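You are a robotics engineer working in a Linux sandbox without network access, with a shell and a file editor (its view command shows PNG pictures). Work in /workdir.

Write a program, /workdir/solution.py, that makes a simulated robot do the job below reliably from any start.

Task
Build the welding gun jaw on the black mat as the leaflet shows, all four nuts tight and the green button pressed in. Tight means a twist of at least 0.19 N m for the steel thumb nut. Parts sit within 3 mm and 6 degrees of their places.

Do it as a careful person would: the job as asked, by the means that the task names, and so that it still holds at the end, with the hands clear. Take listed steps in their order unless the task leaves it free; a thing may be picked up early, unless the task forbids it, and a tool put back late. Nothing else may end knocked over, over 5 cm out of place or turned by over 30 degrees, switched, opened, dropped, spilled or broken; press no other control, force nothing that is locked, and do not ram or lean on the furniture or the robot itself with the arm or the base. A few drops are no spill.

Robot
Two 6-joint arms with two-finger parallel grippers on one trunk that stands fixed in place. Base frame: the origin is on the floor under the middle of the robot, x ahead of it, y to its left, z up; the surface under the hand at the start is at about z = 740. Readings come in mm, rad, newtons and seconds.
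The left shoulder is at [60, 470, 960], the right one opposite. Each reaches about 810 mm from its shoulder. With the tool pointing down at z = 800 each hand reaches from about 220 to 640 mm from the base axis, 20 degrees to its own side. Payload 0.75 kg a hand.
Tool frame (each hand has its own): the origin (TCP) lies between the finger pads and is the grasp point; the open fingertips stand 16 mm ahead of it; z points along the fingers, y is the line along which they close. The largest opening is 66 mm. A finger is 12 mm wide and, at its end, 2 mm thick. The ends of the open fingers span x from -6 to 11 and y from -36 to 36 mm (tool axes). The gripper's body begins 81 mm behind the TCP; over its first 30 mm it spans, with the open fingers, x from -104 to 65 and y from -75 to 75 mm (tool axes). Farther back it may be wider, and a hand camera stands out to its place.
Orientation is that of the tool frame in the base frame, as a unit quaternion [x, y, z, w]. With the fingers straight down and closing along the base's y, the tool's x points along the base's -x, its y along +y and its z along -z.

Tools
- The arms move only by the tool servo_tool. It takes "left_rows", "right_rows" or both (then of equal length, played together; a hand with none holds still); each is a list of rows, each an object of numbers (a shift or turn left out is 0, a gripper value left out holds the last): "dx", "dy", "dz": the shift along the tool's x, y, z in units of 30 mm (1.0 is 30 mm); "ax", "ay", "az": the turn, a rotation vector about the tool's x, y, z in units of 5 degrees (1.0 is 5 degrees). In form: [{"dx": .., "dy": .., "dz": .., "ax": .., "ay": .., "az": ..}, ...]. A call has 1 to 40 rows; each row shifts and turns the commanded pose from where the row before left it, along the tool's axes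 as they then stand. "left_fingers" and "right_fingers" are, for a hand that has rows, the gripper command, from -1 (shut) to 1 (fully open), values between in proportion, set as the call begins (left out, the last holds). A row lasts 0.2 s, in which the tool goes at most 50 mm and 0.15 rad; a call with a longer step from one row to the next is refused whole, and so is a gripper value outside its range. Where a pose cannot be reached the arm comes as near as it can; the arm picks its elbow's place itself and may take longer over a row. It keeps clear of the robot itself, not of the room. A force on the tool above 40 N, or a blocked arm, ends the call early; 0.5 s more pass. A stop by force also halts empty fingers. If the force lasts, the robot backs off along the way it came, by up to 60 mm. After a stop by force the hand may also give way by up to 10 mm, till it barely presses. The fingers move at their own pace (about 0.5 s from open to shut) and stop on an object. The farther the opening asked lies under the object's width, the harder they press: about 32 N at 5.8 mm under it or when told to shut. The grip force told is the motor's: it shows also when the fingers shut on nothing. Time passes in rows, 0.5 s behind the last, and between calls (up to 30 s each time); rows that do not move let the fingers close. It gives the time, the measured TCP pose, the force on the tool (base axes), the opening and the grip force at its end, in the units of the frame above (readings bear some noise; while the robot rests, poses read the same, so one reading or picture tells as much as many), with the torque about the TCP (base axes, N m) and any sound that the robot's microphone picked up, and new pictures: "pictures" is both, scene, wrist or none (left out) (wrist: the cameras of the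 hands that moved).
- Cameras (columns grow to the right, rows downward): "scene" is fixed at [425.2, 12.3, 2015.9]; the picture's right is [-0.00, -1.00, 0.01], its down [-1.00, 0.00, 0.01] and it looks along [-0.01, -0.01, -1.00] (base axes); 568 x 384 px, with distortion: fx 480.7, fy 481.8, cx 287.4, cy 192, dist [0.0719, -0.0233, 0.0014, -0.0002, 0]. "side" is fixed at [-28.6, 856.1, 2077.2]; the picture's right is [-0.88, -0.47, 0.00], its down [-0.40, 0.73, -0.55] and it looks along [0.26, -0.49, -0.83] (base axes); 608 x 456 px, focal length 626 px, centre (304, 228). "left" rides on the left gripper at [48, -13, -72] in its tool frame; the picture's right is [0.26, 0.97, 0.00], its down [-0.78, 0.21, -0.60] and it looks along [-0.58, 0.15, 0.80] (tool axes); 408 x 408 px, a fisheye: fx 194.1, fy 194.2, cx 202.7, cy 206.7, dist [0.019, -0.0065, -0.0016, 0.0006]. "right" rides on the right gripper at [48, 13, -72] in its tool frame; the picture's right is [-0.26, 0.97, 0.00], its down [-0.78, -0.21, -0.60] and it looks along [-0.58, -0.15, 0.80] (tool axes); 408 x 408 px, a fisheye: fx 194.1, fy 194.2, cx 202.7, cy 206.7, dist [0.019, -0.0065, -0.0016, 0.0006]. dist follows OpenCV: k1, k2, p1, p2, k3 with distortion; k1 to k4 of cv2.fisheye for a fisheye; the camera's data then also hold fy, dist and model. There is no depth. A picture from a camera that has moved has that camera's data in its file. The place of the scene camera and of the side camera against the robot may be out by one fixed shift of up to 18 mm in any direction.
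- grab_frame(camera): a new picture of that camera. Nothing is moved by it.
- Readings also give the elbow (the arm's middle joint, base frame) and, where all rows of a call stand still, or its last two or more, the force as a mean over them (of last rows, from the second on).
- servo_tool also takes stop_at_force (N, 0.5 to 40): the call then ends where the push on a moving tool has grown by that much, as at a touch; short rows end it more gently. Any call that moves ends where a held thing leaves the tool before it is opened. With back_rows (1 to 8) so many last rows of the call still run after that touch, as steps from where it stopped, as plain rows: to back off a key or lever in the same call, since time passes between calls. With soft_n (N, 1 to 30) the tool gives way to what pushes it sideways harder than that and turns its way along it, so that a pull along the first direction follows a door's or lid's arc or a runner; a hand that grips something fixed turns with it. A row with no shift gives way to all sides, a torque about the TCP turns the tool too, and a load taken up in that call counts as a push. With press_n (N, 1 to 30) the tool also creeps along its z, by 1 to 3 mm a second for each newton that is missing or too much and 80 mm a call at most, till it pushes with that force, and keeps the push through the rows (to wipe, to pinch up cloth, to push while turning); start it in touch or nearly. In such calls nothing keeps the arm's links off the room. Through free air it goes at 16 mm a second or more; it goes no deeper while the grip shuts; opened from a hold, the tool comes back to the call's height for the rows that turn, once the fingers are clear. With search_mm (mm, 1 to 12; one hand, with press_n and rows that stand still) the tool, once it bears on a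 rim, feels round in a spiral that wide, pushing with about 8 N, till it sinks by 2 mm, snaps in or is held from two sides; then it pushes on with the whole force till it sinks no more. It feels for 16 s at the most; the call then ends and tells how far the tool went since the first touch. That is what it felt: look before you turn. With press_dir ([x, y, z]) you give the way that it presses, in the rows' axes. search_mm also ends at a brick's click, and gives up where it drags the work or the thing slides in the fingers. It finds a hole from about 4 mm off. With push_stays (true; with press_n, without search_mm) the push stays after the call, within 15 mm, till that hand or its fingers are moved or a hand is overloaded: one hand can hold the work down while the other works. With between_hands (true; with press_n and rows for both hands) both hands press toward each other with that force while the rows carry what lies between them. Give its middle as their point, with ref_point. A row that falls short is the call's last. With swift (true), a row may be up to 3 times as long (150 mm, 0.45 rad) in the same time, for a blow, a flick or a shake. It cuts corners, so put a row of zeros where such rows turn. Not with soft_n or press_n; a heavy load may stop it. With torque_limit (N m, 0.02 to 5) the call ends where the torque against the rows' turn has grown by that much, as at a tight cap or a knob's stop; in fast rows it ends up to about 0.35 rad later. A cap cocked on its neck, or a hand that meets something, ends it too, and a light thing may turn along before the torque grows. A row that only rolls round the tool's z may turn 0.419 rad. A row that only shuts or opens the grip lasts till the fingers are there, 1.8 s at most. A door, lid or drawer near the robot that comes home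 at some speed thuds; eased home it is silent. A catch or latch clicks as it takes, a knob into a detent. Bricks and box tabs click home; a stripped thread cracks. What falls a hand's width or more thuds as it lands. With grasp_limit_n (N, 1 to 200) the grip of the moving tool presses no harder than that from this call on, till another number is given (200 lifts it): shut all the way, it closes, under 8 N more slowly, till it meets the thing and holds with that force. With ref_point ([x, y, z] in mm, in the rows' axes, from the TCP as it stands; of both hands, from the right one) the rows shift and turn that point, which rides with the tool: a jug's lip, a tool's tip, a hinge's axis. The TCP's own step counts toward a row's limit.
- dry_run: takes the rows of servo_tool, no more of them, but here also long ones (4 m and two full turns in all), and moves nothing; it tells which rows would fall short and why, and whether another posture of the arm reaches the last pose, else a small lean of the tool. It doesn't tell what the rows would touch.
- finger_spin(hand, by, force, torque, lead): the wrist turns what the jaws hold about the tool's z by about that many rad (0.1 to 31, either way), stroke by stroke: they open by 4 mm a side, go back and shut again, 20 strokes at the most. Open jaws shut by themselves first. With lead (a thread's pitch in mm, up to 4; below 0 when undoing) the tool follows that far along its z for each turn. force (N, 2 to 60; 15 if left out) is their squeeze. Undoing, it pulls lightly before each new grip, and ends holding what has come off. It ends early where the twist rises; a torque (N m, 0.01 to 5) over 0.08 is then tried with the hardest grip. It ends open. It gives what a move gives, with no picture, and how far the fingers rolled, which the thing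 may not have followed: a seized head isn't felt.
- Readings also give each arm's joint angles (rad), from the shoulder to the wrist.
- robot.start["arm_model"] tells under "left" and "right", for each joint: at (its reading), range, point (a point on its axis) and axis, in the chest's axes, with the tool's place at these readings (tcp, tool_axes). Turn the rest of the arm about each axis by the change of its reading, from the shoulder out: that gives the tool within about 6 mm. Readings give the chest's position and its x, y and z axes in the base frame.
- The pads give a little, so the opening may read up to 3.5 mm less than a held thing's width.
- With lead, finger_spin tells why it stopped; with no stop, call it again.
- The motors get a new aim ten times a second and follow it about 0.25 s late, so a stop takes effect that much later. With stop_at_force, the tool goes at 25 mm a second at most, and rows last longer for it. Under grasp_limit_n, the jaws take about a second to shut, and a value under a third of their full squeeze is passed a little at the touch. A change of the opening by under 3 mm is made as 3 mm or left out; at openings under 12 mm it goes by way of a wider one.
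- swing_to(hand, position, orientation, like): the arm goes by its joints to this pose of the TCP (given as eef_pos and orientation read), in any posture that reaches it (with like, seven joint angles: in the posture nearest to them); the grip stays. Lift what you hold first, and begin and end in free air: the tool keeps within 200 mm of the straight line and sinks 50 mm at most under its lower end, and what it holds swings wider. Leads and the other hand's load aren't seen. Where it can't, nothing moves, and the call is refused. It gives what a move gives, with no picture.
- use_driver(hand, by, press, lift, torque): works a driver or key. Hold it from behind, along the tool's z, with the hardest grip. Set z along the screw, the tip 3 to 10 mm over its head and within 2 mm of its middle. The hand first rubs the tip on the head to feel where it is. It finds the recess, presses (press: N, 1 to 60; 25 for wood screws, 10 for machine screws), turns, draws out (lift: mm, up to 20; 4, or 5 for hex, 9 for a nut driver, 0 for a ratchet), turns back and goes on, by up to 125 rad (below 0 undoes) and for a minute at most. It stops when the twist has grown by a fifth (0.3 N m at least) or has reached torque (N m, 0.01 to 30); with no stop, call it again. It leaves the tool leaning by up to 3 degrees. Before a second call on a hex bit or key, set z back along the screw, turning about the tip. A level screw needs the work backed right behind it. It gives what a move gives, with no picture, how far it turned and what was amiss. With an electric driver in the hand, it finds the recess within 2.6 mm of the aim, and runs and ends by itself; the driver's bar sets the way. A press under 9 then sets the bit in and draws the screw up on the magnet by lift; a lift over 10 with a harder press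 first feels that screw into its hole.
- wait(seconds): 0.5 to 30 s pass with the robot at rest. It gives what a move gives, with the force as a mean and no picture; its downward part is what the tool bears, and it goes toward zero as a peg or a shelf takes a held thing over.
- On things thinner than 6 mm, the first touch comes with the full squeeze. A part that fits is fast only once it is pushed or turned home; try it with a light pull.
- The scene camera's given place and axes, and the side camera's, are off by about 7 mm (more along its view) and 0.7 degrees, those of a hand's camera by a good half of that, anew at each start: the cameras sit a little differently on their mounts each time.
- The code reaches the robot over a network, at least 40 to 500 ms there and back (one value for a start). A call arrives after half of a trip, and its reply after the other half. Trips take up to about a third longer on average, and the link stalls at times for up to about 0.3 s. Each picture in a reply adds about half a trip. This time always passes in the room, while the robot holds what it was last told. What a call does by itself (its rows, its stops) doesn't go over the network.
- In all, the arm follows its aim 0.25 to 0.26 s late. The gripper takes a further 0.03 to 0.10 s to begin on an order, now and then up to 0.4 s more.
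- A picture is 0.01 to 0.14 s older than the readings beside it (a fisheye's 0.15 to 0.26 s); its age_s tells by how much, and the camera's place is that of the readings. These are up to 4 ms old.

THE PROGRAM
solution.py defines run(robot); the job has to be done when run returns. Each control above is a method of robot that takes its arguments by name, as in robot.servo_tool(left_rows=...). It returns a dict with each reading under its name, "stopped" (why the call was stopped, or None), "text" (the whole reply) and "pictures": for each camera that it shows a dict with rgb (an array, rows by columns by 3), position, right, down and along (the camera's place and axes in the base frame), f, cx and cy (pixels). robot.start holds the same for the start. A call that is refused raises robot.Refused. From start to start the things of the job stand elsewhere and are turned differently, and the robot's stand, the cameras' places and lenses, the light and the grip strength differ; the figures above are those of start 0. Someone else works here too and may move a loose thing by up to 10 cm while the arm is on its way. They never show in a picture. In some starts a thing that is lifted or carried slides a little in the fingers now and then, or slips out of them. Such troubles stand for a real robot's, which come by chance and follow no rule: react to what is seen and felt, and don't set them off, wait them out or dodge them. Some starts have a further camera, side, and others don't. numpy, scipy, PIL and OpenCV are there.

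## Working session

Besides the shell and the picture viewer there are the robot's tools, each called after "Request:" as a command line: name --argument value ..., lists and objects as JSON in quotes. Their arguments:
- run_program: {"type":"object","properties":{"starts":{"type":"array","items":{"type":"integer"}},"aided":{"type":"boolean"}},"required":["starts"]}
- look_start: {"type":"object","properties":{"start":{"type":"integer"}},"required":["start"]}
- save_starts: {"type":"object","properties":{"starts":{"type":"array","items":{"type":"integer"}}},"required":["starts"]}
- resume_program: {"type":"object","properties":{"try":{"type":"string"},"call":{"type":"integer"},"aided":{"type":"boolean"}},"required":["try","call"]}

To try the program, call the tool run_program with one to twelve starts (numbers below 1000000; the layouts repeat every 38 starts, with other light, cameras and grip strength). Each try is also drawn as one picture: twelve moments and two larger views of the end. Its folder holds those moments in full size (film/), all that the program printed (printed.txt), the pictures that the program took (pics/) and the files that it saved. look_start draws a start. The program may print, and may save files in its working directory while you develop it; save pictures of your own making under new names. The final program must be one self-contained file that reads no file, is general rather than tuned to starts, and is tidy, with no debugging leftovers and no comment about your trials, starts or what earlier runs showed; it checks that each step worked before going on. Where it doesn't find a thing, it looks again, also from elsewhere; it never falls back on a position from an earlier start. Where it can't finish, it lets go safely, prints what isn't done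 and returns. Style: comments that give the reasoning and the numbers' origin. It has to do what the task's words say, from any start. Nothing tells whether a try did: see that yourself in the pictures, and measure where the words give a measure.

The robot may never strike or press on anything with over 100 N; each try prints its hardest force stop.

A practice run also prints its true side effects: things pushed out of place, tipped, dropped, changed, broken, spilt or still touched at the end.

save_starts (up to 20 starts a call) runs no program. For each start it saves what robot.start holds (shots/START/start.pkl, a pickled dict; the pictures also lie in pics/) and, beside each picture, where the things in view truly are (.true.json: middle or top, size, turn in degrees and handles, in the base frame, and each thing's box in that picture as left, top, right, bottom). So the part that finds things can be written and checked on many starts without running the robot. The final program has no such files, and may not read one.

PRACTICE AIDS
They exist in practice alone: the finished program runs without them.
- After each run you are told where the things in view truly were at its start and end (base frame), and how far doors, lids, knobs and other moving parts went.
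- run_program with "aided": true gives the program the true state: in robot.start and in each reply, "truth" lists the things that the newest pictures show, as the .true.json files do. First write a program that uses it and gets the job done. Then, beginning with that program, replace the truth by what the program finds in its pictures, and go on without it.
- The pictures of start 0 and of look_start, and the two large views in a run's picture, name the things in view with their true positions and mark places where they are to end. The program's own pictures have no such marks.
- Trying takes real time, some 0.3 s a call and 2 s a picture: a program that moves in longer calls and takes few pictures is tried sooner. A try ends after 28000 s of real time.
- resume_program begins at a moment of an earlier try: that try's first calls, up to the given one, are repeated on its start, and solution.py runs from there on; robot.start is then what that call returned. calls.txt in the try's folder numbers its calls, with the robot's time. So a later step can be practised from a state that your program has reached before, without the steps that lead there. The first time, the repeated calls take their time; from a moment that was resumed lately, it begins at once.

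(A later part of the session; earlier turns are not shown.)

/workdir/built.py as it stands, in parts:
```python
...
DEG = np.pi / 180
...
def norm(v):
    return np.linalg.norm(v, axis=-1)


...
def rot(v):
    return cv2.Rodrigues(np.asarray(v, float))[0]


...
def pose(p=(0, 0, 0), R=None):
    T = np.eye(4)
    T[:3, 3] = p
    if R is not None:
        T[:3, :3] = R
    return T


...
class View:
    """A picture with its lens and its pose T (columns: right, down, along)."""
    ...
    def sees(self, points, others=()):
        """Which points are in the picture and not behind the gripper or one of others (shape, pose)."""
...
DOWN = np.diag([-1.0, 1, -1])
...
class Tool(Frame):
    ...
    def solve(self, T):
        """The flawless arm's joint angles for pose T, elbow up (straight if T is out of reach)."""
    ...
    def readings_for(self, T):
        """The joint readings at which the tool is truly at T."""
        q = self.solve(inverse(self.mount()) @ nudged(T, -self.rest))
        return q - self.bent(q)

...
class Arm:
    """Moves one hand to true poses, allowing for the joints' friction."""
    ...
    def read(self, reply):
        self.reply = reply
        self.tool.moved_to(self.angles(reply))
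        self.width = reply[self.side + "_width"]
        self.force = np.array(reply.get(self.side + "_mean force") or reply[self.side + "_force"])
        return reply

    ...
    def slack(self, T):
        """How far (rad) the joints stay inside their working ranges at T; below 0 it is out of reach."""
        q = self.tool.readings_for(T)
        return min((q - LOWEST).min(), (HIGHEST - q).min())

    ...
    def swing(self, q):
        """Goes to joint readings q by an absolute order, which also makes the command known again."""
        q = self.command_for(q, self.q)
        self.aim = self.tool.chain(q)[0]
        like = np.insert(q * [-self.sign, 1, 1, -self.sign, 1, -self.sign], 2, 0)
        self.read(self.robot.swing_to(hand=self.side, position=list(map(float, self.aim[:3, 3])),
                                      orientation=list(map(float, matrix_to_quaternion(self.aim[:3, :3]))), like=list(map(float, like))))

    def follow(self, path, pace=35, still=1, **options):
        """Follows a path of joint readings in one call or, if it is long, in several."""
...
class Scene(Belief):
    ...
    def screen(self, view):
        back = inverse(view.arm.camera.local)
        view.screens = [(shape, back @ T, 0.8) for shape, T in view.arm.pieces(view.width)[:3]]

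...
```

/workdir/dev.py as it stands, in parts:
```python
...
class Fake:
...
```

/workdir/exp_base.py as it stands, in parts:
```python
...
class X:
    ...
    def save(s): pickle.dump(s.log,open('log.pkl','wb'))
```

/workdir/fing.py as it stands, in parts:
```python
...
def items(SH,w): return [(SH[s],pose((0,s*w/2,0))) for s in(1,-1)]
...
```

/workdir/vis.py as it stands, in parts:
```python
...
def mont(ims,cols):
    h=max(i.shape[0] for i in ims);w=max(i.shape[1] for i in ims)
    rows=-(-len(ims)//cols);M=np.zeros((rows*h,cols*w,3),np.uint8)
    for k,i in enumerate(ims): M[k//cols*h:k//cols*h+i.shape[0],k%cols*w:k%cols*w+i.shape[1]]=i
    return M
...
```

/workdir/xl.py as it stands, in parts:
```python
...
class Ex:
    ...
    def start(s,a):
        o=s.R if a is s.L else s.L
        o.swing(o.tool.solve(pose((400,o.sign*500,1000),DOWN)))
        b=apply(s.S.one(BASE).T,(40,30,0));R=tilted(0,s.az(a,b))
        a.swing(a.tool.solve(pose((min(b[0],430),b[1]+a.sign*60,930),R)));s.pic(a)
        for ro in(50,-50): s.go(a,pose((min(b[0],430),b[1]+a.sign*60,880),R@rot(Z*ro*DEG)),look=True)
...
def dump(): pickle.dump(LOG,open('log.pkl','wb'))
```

```bash
cd /workdir; cat mk.py dev.py aid.py xl.py x2.py mo.py vis.py tab.py; ls runs; ls start0 start0/pics
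```

```text
"""python3 mk.py exp_file  -> solution.py = src/* + exp_file"""
import glob,sys
src=''.join(open(f).read() for f in sorted(glob.glob('/workdir/src/*.py')))
for f in sys.argv[1:]: src+='\n\n'+open(f).read()
open('/workdir/solution.py','w').write(src)
import glob,pickle,json,sys,time,os
os.environ.setdefault('OPENBLAS_NUM_THREADS','1')
def _load():
    src=''.join(open(f).read() for f in sorted(glob.glob('/workdir/src/*.py')))
    if not os.path.exists('/workdir/built.py') or open('/workdir/built.py').read()!=src: open('/workdir/built.py','w').write(src)
_load()
from built import *
import vis
np.set_printoptions(precision=2,suppress=True,linewidth=170)
def draw(v,S,things=None,s=2,col=(255,0,255),im=None):
    if im is None: im=cv2.resize(v.rgb,None,fx=s,fy=s,interpolation=cv2.INTER_CUBIC)
    for _,t,L in S.sightings(v,S.things if things is None else things,farthest=700,least=1):
        for p in v.pixels(L['points']):
            cv2.circle(im,tuple(np.round(((p+.5)*s-.5)*4).astype(int)),2,col,-1,cv2.LINE_AA,2)
    return im
def rect(v,T,x0,x1,y0,y1,z=0,res=0.25,grid=10):
    a,b=np.meshgrid(np.arange(x0,x1,res),np.arange(y1,y0,-res))
    P=apply(T,np.stack([a,b,a*0+z],-1));m=v.pixels(P).astype(np.float32)
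    im=cv2.remap(v.rgb,m,None,cv2.INTER_CUBIC)
    if grid:
        for x in range(int(np.ceil(x0/grid))*grid,int(x1),grid):
            for y in range(int(np.ceil(y0/grid))*grid,int(y1),grid):
                cv2.circle(im,(int(round((x-x0)/res)),int(round((y1-y)/res))),2 if x or y else 4,(0,255,0) if x%(5*grid) or y%(5*grid) else (255,0,0),-1)
    return im
class Fake:
    def __init__(s,n): s.start=pickle.load(open(f'/workdir/shots/{n}/start.pkl','rb')) if isinstance(n,int) else n
def from_truth(S,truth):
    T={}
    for t in truth: T.setdefault(t['name'],[]).append(t)
    w=max(T['white thrust washer'],key=lambda t:t['centre'][1])['centre']
    W=flat_pose(50*round((w[0]-30)/50)+30,50*round((w[1]-37)/50)+37,740,-90*DEG)
    pl=lambda a,b:RESTING+spread((a,a,0),(0,0,b))
    S.put(TRAY,W@pose((75,-75,0)),pl(3,1));S.put(MAT,W@pose((392,-75.5,0)),pl(3,1));S.put(BASE,W@pose((267.5,-125,2.2)),pl(3,1)+spread((0,0,.7),0))
    for k,name,off in ((WHITE_WASHER,'white thrust washer',(0,0,-3)),(BROWN_WASHER,'brown insulating washer',(0,0,-2.5)),(STRIP,'brown insulating strip',(0,0,-3)),
      (STRAIGHT,'straight copper arm',(-127.5,-7.5,-9)),(HOOKED,'hooked copper arm',(-37.5,-22,-9)),(CYLINDER,'small air cylinder',(-61,0,-14)),(TOP,'blue handle plate',(-61.5,-51,-20)),
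      (BUSH,'brass pivot bush',(0,0,-15)),(SLEEVE,'white insulating sleeve',(0,0,-15)),(SPACER,'black spacer',(0,0,-9)),(PIN,'steel link pin',(0,0,-11.3)),(BUTTON,'green trigger button',(0,0,-9))):
        for t in T.get(name,[]):
            if not t['tilt']: S.put(k,flat_pose(*t['centre'],t['yaw']*DEG)@pose(off),pl(1.5,1)+spread((0,0,.4),0))
import pickle,time,os,re
np.set_printoptions(precision=2,suppress=True,linewidth=170)
def tilted(t,az=0,roll=0): return rot(Z*az*DEG)@rot(-Y*t*DEG)@DOWN@rot(Z*roll*DEG)
LOG=[]
def extra(r):
    return ' | '.join(l for l in r['text'].split('\n') if not re.match(r'(left|right|chest|time)[_ :]',l))
class Ex:
    def __init__(s,robot):
        s.robot=robot;s.S=S=Scene();s.L,s.R=[Arm(robot,S,h) for h in('left','right')];from_truth(S,robot.start['truth']);s.n=0
    def pic(s,a,r=None,save=True):
        r=r or a.servo([{}],pictures='wrist')
        s.S.drop_views();v=s.S.take(a,r['pictures'][a.side])
        if not hasattr(a,'cal'): a.cal=s.S.calibrate([v])
        m=s.S.steady(v,[a.held]);sh=None
        if a.held:
            k=s.S.fit([v],[a.held])
            if k: sh=k.share();k.keep()
        im=cv2.resize(v.rgb,None,fx=2,fy=2,interpolation=cv2.INTER_CUBIC)
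        for _,t,L in s.S.sightings(v,s.S.things):
            for p in v.pixels(L['points']): cv2.circle(im,tuple(np.round(((p+.5)*2-.5)*4).astype(int)),2,(255,0,255),-1,cv2.LINE_AA,2)
        cv2.imwrite(f'o{s.n:03d}.jpg',im[...,::-1]);s.n+=1
        return m and m.share(),sh
    def go(s,a,T,pace=30,look=False,**kw):
        assert a.slack(T)>0,(a.slack(T),a.tool.readings_for(T)/DEG)
        if a.aim is None: a.swing(a.q)
        r=a.follow(a.line(T),pace,2 if look else 1,pictures='wrist' if look else 'none',**kw)
        if r['stopped']: print('STOP',r['stopped'])
        return s.pic(a,r) if look else r
    def az(s,a,p): return np.arctan2(*(p-a.tool.shoulder)[1::-1])/DEG
    def start(s,a):
        o=s.R if a is s.L else s.L
        o.swing(o.tool.solve(pose((400,o.sign*500,1000),DOWN)))
        b=apply(s.S.one(BASE).T,(40,30,0));R=tilted(0,s.az(a,b))
        a.swing(a.tool.solve(pose((min(b[0],430),b[1]+a.sign*60,930),R)));s.pic(a)
        for ro in(50,-50): s.go(a,pose((min(b[0],430),b[1]+a.sign*60,880),R@rot(Z*ro*DEG)),look=True)
    def pick(s,a,t,at,w,tilt=0,zc=10,roll=0,R=None,limit=None):
        def G():
            p=apply(t.T,at);RR=tilted(tilt,s.az(a,p),roll) if R is None else t.T[:3,:3]@R
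            return pose(p,RR)@pose((-PAD_X,0,-zc))
        s.go(a,shifted(G(),Z*80),look=True,opening=w+16)
        s.go(a,shifted(G(),Z*30),look=True)
        s.go(a,G(),12,look=True);print('grasp err',gap(a.T,G())[:3])
        r=a.servo([{}]*3,opening=0,**({'grasp_limit_n':limit} if limit else {}));print('width',a.width,r[a.side+'_grip_force'],extra(r))
        t.hang_on(a.tool);t.loosen(spread((.7,1,.7),(1.5,2.5,1.5)));a.held=t;l0=t.local
        q=s.go(a,shifted(a.T,Z*(880-a.T[2,3])),look=True);print('lifted',q,gap(l0,t.local)/[1,1,1,DEG,DEG,DEG],a.width)
_follow=Arm.follow
def follow(self,path,*a,**k):
    q0=self.q;r=_follow(self,path,*a,**k)
    if self.aim is not None: LOG.append(dict(side=self.side,q0=q0,path=np.array(path),cmd=self.tool.solve(self.aim),q=self.q,a=a,load=self.tool.loads(self.q),f=self.force,held=self.held and self.held.kind.name,t=r['time']))
    return r
Arm.follow=follow
def dump(): pickle.dump(LOG,open('log.pkl','wb'))
def run(robot):
    B=Belief();a=Arm(robot,B,'left');b=Arm(robot,B,'right');b.swing(b.tool.solve(pose((400,-480,1000),DOWN)))
    T0=pose((405,170,900),tilted(15,-41));a.swing(a.tool.solve(shifted(T0,Z*30)));a.follow(a.line(T0))
    def st(tag): print(tag,(a.q-a.tool.solve(a.aim))/DEG,gap(a.aim,a.T)/[1,1,1,DEG,DEG,DEG])
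    st('0')
    for row in ({'dy':.004},{'dy':.0004},{'ax':.004},{'ax':.0004}):
        p=a.T;n=1 if list(row.values())[0]>.001 else 4
        for k in range(n): a.servo([row]*40)
        print(row,n,gap(p,a.T)@both(p[:3,:3])/[1,1,1,DEG,DEG,DEG])
    for rep in range(2):
        a.swing(a.tool.solve(shifted(T0,Z*30)));a.follow(a.line(T0));st('s')
        for k in range(8):
            a.follow(a.line(shifted(T0,Z*28),4 if rep else 40),4.1 if rep else 40);a.follow(a.line(T0,2 if rep else 40),2.1 if rep else 40)
            if k%2: st(k)
import sys,cv2,vis,glob
# mo.py run "3 4 5" [x0 x1 y0 y1] [cols]
run=glob.glob('runs/'+sys.argv[1]+'*')[0];c=list(map(int,sys.argv[3].split())) if len(sys.argv)>3 else [200,620,100,520]
ims=[]
for k in sys.argv[2].split():
    im=cv2.imread(f'{run}/o{int(k):03d}.jpg')[c[2]:c[3],c[0]:c[1],::-1].copy();cv2.putText(im,k,(4,16),0,.6,(255,255,0),2);ims.append(im)
vis.save('a',vis.mont(ims,int(sys.argv[4]) if len(sys.argv)>4 else 4))
import numpy as np, cv2, json
def load(path):
    c=json.load(open(path[:-4]+'.json')); c['rgb']=cv2.imread(path)[...,::-1].copy(); return c
def proj(c,P):
    R=np.array([c['right'],c['down'],c['along']]); q=(np.asarray(P,float)-c['position'])@R.T
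    fx=c['f'];fy=c.get('fy',fx);d=c.get('dist')
    if c.get('model')=='fisheye':
        r=np.hypot(q[...,0],q[...,1])+1e-9; t=np.arctan2(r,q[...,2]); t2=t*t
        s=t*(1+t2*(d[0]+t2*(d[1]+t2*(d[2]+t2*d[3]))))/r
        x,y=q[...,0]*s,q[...,1]*s
    else:
        x,y=q[...,0]/q[...,2],q[...,1]/q[...,2]
        if d is not None:
            r2=x*x+y*y;k=1+r2*(d[0]+r2*(d[1]+r2*d[4]))
            x,y=x*k+2*d[2]*x*y+d[3]*(r2+2*x*x),y*k+d[2]*(r2+2*y*y)+2*d[3]*x*y
    return np.stack([fx*x+c['cx'],fy*y+c['cy']],-1)
def plane(c,o,u,v,w,h,res):
    a,b=np.meshgrid(np.arange(0,w,res),np.arange(0,h,res))
    P=np.array(o)+a[...,None]*np.array(u)+b[...,None]*np.array(v)
    m=proj(c,P).astype(np.float32)
    return cv2.remap(c['rgb'],m[...,0],m[...,1],cv2.INTER_CUBIC)
def save(n,im): cv2.imwrite(f'v/{n}.png',np.ascontiguousarray(im[...,::-1]))
def mont(ims,cols):
    h=max(i.shape[0] for i in ims);w=max(i.shape[1] for i in ims)
    rows=-(-len(ims)//cols);M=np.zeros((rows*h,cols*w,3),np.uint8)
    for k,i in enumerate(ims): M[k//cols*h:k//cols*h+i.shape[0],k%cols*w:k%cols*w+i.shape[1]]=i
    return M
def ray(c,uv):
    uv=np.asarray(uv,float);fx=c['f'];fy=c.get('fy',fx);d=c.get('dist')
    x,y=(uv[...,0]-c['cx'])/fx,(uv[...,1]-c['cy'])/fy
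    if c.get('model')=='fisheye':
        r=np.hypot(x,y)+1e-12;t=r.copy()
        for _ in range(8):
            t2=t*t;t=r/(1+t2*(d[0]+t2*(d[1]+t2*(d[2]+t2*d[3]))))
        q=np.stack([x/r*np.sin(t),y/r*np.sin(t),np.cos(t)],-1)
    else:
        a,b=x,y
        if d is not None:
            for _ in range(8):
                r2=a*a+b*b;k=1+r2*(d[0]+r2*(d[1]+r2*d[4]))
                a,b=(x-2*d[2]*a*b-d[3]*(r2+2*a*a))/k,(y-d[2]*(r2+2*b*b)-2*d[3]*a*b)/k
        q=np.stack([a,b,np.ones_like(a)],-1);q/=np.linalg.norm(q,axis=-1,keepdims=True)
    return q@np.array([c['right'],c['down'],c['along']])
def tri(obs):
    A=np.zeros((3,3));b=np.zeros(3)
    for c,uv in obs:
        d=ray(c,uv);d/=np.linalg.norm(d);M=np.eye(3)-np.outer(d,d);A+=M;b+=M@np.array(c['position'])
    return np.linalg.solve(A,b)
def onz(c,uv,z):
    d=ray(c,uv);p=np.array(c['position']);return p+d*((z-p[2])/d[...,2])[...,None]
import json,glob,collections,pickle,numpy as np
def truth(s):
    T={}
    for f in glob.glob(f'shots/{s}/pics/*.true.json'):
        for t in json.load(open(f))['things']:
            T[(t['name'],tuple(t['centre']))]=t
    return list(T.values())
if __name__=='__main__':
    D=collections.defaultdict(list)
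    for s in range(38):
        for t in truth(s): D[t['name']].append((s,t))
    for n,l in D.items():
        print('==',n,len(l),l[0][1]['size'], set(k for _,t in l for k in t))
        print('; '.join(f"{s}:{t['centre'][0]:.0f},{t['centre'][1]:.0f},{t['centre'][2]:.0f} y{t['yaw']:.0f}"+(f" T{t['tilt']}" if t['tilt'] else '') for s,t in l))
003_start0
004_start20
005_start20
006_start11
006_start26
006_start27
006_start6
007_start11
007_start27
008_start41
008_start42
009_start41
010_start41
011_start41
start0:
pics

start0/pics:
000_left.json
000_left.png
000_right.json
000_right.png
000_scene.json
000_scene.png
000_side.json
000_side.png
```

View /workdir/start0/pics/000_scene.png

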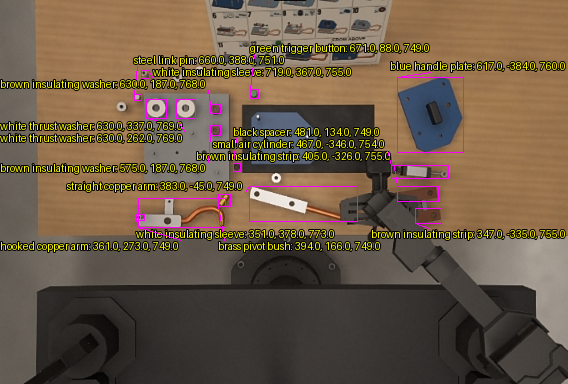

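```bash
cd /workdir; cat > t10.py <<'E'
from dev import *
ims=[]
for s in range(38):
    st=Fake(s).start
    if s<38: print(s,np.round(st['left_eef_pos']),np.round(st['right_eef_pos']),list(st['pictures']),st['pictures']['scene']['rgb'].shape,np.round(st['pictures']['scene']['position']))
for s in (1,3,5,7,12,14,19,24,28,33,36,37):
    im=Fake(s).start['pictures']['scene']['rgb'][:300].copy();cv2.putText(im,str(s),(4,20),0,.7,(255,255,0),2);ims.append(im)
vis.save('a',vis.mont(ims,3))
E
python3 t10.py
```

```text
0 [ 348.  692. 1021.] [ 380. -176.  982.] ['scene', 'right', 'left', 'side'] (384, 568, 3) [ 425.   12. 2016.]
1 [ 290.   18. 1079.] [ 407. -343. 1063.] ['scene', 'right', 'left', 'side'] (384, 568, 3) [ 186.  780. 1491.]
2 [ 376.  183. 1000.] [ 276.  -88. 1065.] ['scene', 'right', 'left', 'side'] (384, 568, 3) [ 881.  175. 1727.]
3 [381. 171. 978.] [345. -79. 974.] ['scene', 'right', 'left', 'side'] (384, 568, 3) [ -95. 1155. 1642.]
4 [ 322.  148. 1059.] [ 332. -122. 1035.] ['scene', 'right', 'left', 'side'] (384, 568, 3) [ 894.  479. 1696.]
5 [426. 224. 985.] [ 283.  -63. 1052.] ['scene', 'right', 'left', 'side'] (384, 568, 3) [ -57.  765. 1936.]
6 [ 410.  317. 1063.] [ 280.  -75. 1044.] ['scene', 'right', 'left', 'side'] (384, 568, 3) [ 934.  -51. 1733.]
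7 [ 318.  157. 1048.] [ 326. -139. 1035.] ['scene', 'right', 'left', 'side'] (384, 568, 3) [  34. 1196. 1618.]
8 [ 362.  208. 1008.] [340. -99. 974.] ['scene', 'right', 'left', 'side'] (384, 568, 3) [ 975.  -19. 1674.]
9 [402. 230. 988.] [ 323. -144. 1023.] ['scene', 'right', 'left', 'side'] (384, 568, 3) [  94.  643. 1592.]
10 [368. 198. 989.] [ 374. -186. 1009.] ['scene', 'right', 'left', 'side'] (384, 568, 3) [1050.  -41. 1592.]
11 [ 327.  259. 1055.] [ 351.  -46. 1036.] ['scene', 'right', 'left', 'side'] (384, 568, 3) [ 430.  925. 1498.]
12 [ 423.  291. 1004.] [ 268. -111. 1070.] ['scene', 'right', 'left', 'side'] (384, 568, 3) [ 294.  695. 1672.]
13 [ 374.  266. 1019.] [ 289.  -25. 1049.] ['scene', 'right', 'left', 'side'] (384, 568, 3) [  87. 1039. 1801.]
14 [410. 217. 993.] [346. -74. 991.] ['scene', 'right', 'left', 'side'] (384, 568, 3) [ 258.  886. 1572.]
15 [ 350.  228. 1077.] [ 350.  -56. 1036.] ['scene', 'right', 'left', 'side'] (384, 568, 3) [ 281.  954. 1472.]
16 [ 408.  357. 1046.] [354. -16. 981.] ['scene', 'right', 'left', 'side'] (384, 568, 3) [-187. -568. 1994.]
17 [ 357.  270. 1073.] [288. -29. 952.] ['scene', 'right', 'left', 'side'] (384, 568, 3) [ 662.  117. 1927.]
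18 [376. 309. 998.] [ 345.  -80. 1024.] ['scene', 'right', 'left', 'side'] (384, 568, 3) [ 242.  747. 1683.]
19 [ 396.  258. 1061.] [ 285.  -55. 1081.] ['scene', 'right', 'left', 'side'] (384, 568, 3) [ 147. -696. 1477.]
20 [ 368.  198. 1007.] [ 324. -142. 1063.] ['scene', 'right', 'left', 'side'] (384, 568, 3) [ 899.  473. 1605.]
21 [ 275.   94. 1073.] [ 325. -139. 1045.] ['scene', 'right', 'left', 'side'] (384, 568, 3) [ 140.  870. 1405.]
22 [ 363.  209. 1053.] [ 285.  -53. 1043.] ['scene', 'right', 'left', 'side'] (384, 568, 3) [ 283. -757. 1455.]
23 [ 348.   64. 1002.] [ 346. -236. 1082.] ['scene', 'right', 'left', 'side'] (384, 568, 3) [-210.  862. 1774.]
24 [ 333.  122. 1056.] [ 344. -238.  994.] ['scene', 'right', 'left', 'side'] (384, 568, 3) [ 999.  588. 1448.]
25 [362. 210. 981.] [ 288.  -32. 1059.] ['scene', 'right', 'left', 'side'] (384, 568, 3) [ 982.  407. 1603.]
26 [ 371.  192. 1009.] [ 274.  -95. 1067.] ['scene', 'right', 'left', 'side'] (384, 568, 3) [  63.  836. 1395.]
27 [452. 275. 985.] [ 288.  -29. 1073.] ['scene', 'right', 'left', 'side'] (384, 568, 3) [ 381. -662. 1534.]
28 [388. 155. 980.] [ 338. -103. 1000.] ['scene', 'right', 'left', 'side'] (384, 568, 3) [1111.  253. 1542.]
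29 [ 286.   52. 1063.] [ 406. -301. 1042.] ['scene', 'right', 'left', 'side'] (384, 568, 3) [ 965.  530. 1548.]
30 [ 337.  110. 1044.] [ 377. -271. 1034.] ['scene', 'right', 'left', 'side'] (384, 568, 3) [ 280. -964. 1395.]
31 [349.  56. 997.] [ 403. -372. 1082.] ['scene', 'right', 'left', 'side'] (384, 568, 3) [  40.  324. 1689.]
32 [ 392.  306. 1046.] [342. -89. 974.] ['scene', 'right', 'left', 'side'] (384, 568, 3) [ -15. 1120. 1620.]
33 [ 272.  102. 1074.] [ 357. -218. 1021.] ['scene', 'right', 'left', 'side'] (384, 568, 3) [1100. -296. 1568.]
34 [344.  82. 976.] [ 316. -161. 1074.] ['scene', 'right', 'left', 'side'] (384, 568, 3) [-292.  870. 1562.]
35 [ 390.  287. 1073.] [ 287.  -41. 1056.] ['scene', 'right', 'left', 'side'] (384, 568, 3) [ 907.  143. 1694.]
36 [353.  23. 992.] [ 434. -391. 1033.] ['scene', 'right', 'left', 'side'] (384, 568, 3) [-346. -761. 1858.]
37 [ 341.  467. 1002.] [289.   1. 951.] ['scene', 'right', 'left', 'side'] (384, 568, 3) [ 945.  127. 1714.]
```

View /workdir/v/a.png

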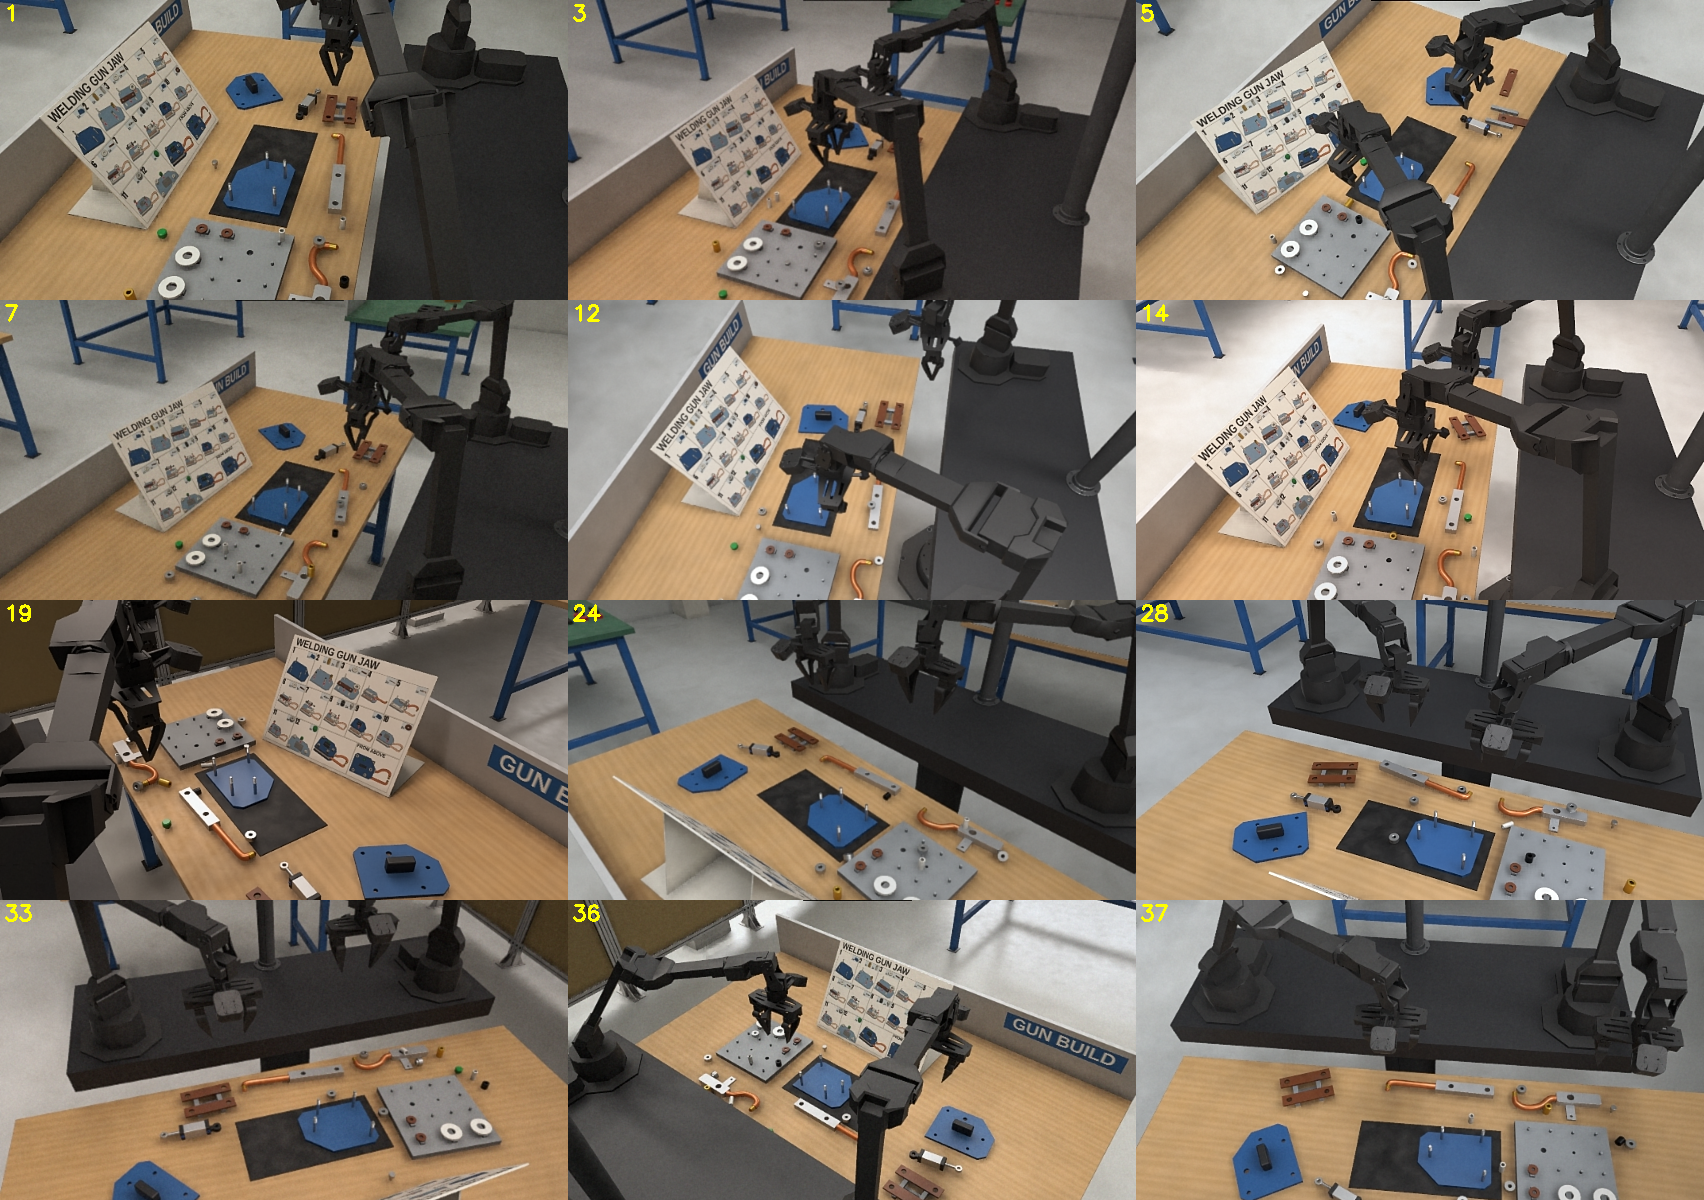

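View /workdir/start0/pics/000_side.png

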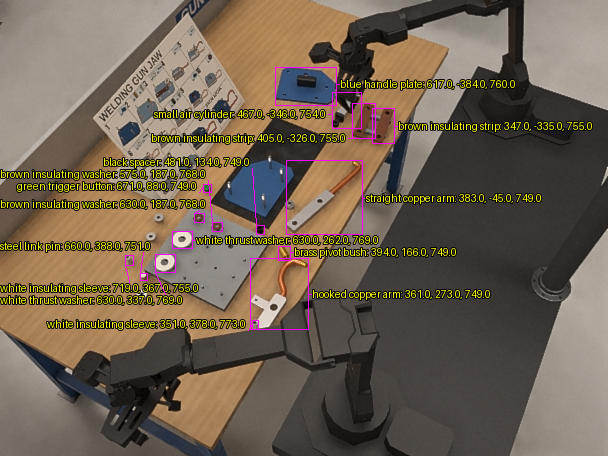

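```bash
cd /workdir; cat > t11.py <<'E'
from dev import *
S=Scene();F=Fake(1);L,R=[Arm(F,S,h) for h in('left','right')]
def tilted(t,az=0,roll=0): return rot(Z*az*DEG)@rot(-Y*t*DEG)@DOWN@rot(Z*roll*DEG)
gx,gy=np.meshgrid(np.arange(180,781,30),np.arange(690,-600,-30),indexing='ij');P=np.stack([gx,gy,gx*0+755],-1).reshape(-1,3).astype(float)
def cover(st,far=340):
    n=np.zeros(len(P),int)
    for a,T in st:
        v=View(F.start['pictures'][a.side]);v.arm=a;v.width=66;S.screen(v);v.told=T@a.camera.local
        if a.slack(T)<0: print('unreach',a.side,T[:3,3],a.tool.readings_for(T)/DEG)
        n+=v.sees(P)&(norm(P-v.eye)<far)
    for row in n.reshape(gx.shape)[::-1]: print(''.join(str(min(k,9)) if k else '.' for k in row))
    print(len(st))
st=[]
for a,ys in((L,(620,480,340,200,60)),(R,(-80,-220,-360))):
    for i,y in enumerate(ys):
        s=(-1)**i
        for x,az in((330,180+s*35),(340,s*25),(490,-s*25)):
            st.append((a,pose((x,y,880),tilted(0,az))))
cover(st)
cover(st[7:8])
E
python3 t11.py
```

```text
unreach left [330. 620. 880.] [ 29.05   1.57 124.94   0.    53.5  174.05]
unreach left [330. 200. 880.] [-45.    13.32 108.55   0.    58.13 170.  ]
unreach left [490.  60. 880.] [-43.64  67.37  11.23   0.   101.4  -18.64]
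...........................................
...........................................
......11........1.........1........11......
.1112221..1112221..111111.1222111..1111....
.1122222..11333221.22122123233211..111111..
.12223321.13334321.12322123233321..122111..
.2223333..33334331.13332122233333..2222111.
.23233321234343322124433111223343212222111.
22333444444334344444544344432343443333221..
2223444565445534466456545555444444443321...
3333446777675445777677667887645654444221111
6665468899996458888767569999756887655423333
6666568899986557889873689999766899755233333
6666666799877666799645469999767789843333333
4466666566577766455355545557677756543333322
4444454445666666565666665546666665433322222
3444555654666677666666666656656664443331221
22345565554567775777666777477665444443321..
21245555554456765556566644456654444443311..
222333555343444455534353444334434344321111.
11222344311323444422222213323323113332111..
24
...........................................
...........................................
...........................................
...........................................
...........................................
...........................................
...........................................
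...........1...............................
.........111...............................
.......111111....11........................
......1111111...1111.......................
.....11111111..1111........................
.....11111111.11111........................
.......111111111111........................
.........111111111.........................
........1111111111.........................
....1111111111111..........................
....111111111111...........................
....11111111111............................
.....111111111.............................
.....1111111...............................
1
```

```bash
cd /workdir; cat > x3.py <<'E'
import pickle,time
def leaning(lean,towards,looks):
    """Tool pointing down, its camera looking along azimuth `looks`, fingers leaned by `lean` towards an azimuth."""
    return rot(np.array([np.sin(towards),-np.cos(towards),0])*lean)@rot(Z*looks)@DOWN
def stations(arm):
    ys=(620,480,340,200,60) if arm.side=='left' else (-400,-240,-80)
    out=[]
    for row,(x,lean) in enumerate(((370,0),(540,22),(330,0))):
        for i,y in enumerate(ys[::(-1)**row]):
            radial=np.arctan2(y-arm.tool.shoulder[1],x-arm.tool.shoulder[0])
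            looks=(-1)**i*28*DEG if row<2 else radial-arm.sign*(150-45*(i%2))*DEG
            out.append(pose((x,y,885),leaning(lean*DEG,radial,looks)))
    return out
def run(robot):
    S=Scene();arms=[Arm(robot,S,h) for h in('left','right')];log=[]
    for a in arms: a.swing(a.tool.solve(pose((330,a.sign*640,1000),DOWN)))
    fixed={c:robot.grab_frame(camera=c)['pictures'][c] for c in ('scene',)}
    for a in arms:
        home=a.q
        for T in stations(a):
            assert a.slack(T)>0,(T,a.tool.readings_for(T)/DEG)
            q=a.tool.readings_for(T);n=int(abs(q-a.q).max()/.12)+1
            r=a.follow([a.q+(q-a.q)*(k+1)/n for k in range(n)],45,2,pictures='wrist')
            if r['stopped']: print(r['stopped']);a.swing(a.q)
            log.append((a.side,r))
        a.swing(home)
    st={k:v for k,v in robot.start.items()}
    pickle.dump(dict(start=st,fixed=fixed,log=log),open('survey.pkl','wb'))
    print(a.reply['time'])
E
python3 mk.py x3.py; cat > t12.py <<'E'
from dev import *
exec(open('x3.py').read())
S=Scene();F=Fake(1);L,R=[Arm(F,S,h) for h in('left','right')]
exec(open('t11.py').read().split('\n',3)[3].split('st=[]')[0])
cover([(a,T) for a in (L,R) for T in stations(a)])
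for a in (L,R):
    for T in stations(a): print(a.tool.readings_for(T)/DEG)
E
python3 t12.py
```

```text
...........................................
.1...2221.111..11111111.111...111..111.....
11212222332321.123222121123111221222111111.
1221222333332221333223213332212232222111111
2222223333322223333323233333322223222211111
2222222333222222233321233333332222221111111
2232223212332222222233333333332222111111111
3333344345443334344443344444433334322221111
2343346766554334356557545476533344443221112
2443557766653435567677645766543554444332111
4443457777655225677667556755445776555421111
4442556666554366777875565555455666544442111
3334445575434655677654456655455556643222111
3334443465444665555454445565455555632222221
3334445546556765555676544455555666532222221
2334466655566676567765555534676654444332222
2234666555466676466766555545655433444332221
2224665554555674346666666444563334444422211
222244543355543334555652344333323444441.111
222.2333313333123334442.133332332233331...1
11..1133312221123432321.11232222113333.....
24
[ 25.82   6.78 116.83   0.    56.39  -2.18]
[  1.85   1.18 124.25   0.    54.57  29.85]
[-22.75   5.44 118.66   0.    55.9  -50.75]
[-41.05  17.6  100.91   0.    61.5  -13.05]
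[-52.91  36.25  69.6    0.    74.15 -80.91]
[-40.5   47.21  52.36  -0.    58.43 -68.5 ]
[-29.36  29.87  83.76   0.    44.37  -1.36]
[-15.15  20.78  99.02  -0.    38.2  -43.15]
[  1.19  18.01 103.46  -0.    36.53  29.19]
[ 17.35  21.7   97.53   0.    38.77 -10.65]
[ 29.05   0.97 124.52   0.    54.51 150.  ]
[  2.12  -5.62 132.39   0.    53.23 105.  ]
[-25.71  -0.57 126.44   0.    54.13 150.  ]
[-45.    12.83 108.17   0.    59.   105.  ]
[-56.63  31.6   77.78   0.    70.63 150.  ]
[ 12.72   2.44 122.63   0.    54.93 -15.28]
[ 36.57  13.5  107.16   0.    59.34  64.57]
[51.52 33.02 75.3   0.   71.68 23.52]
[39.09 43.83 58.66  0.   55.5  11.09]
[25.6  26.62 89.33  0.   42.05 53.6 ]
[  8.3   18.81 102.2    0.    37.   -19.7 ]
[  14.53   -4.1   130.66    0.     53.44 -150.  ]
[  40.43    8.44  114.51    0.     57.04 -105.  ]
[  55.3    28.49   83.12    0.     68.39 -150.  ]
```

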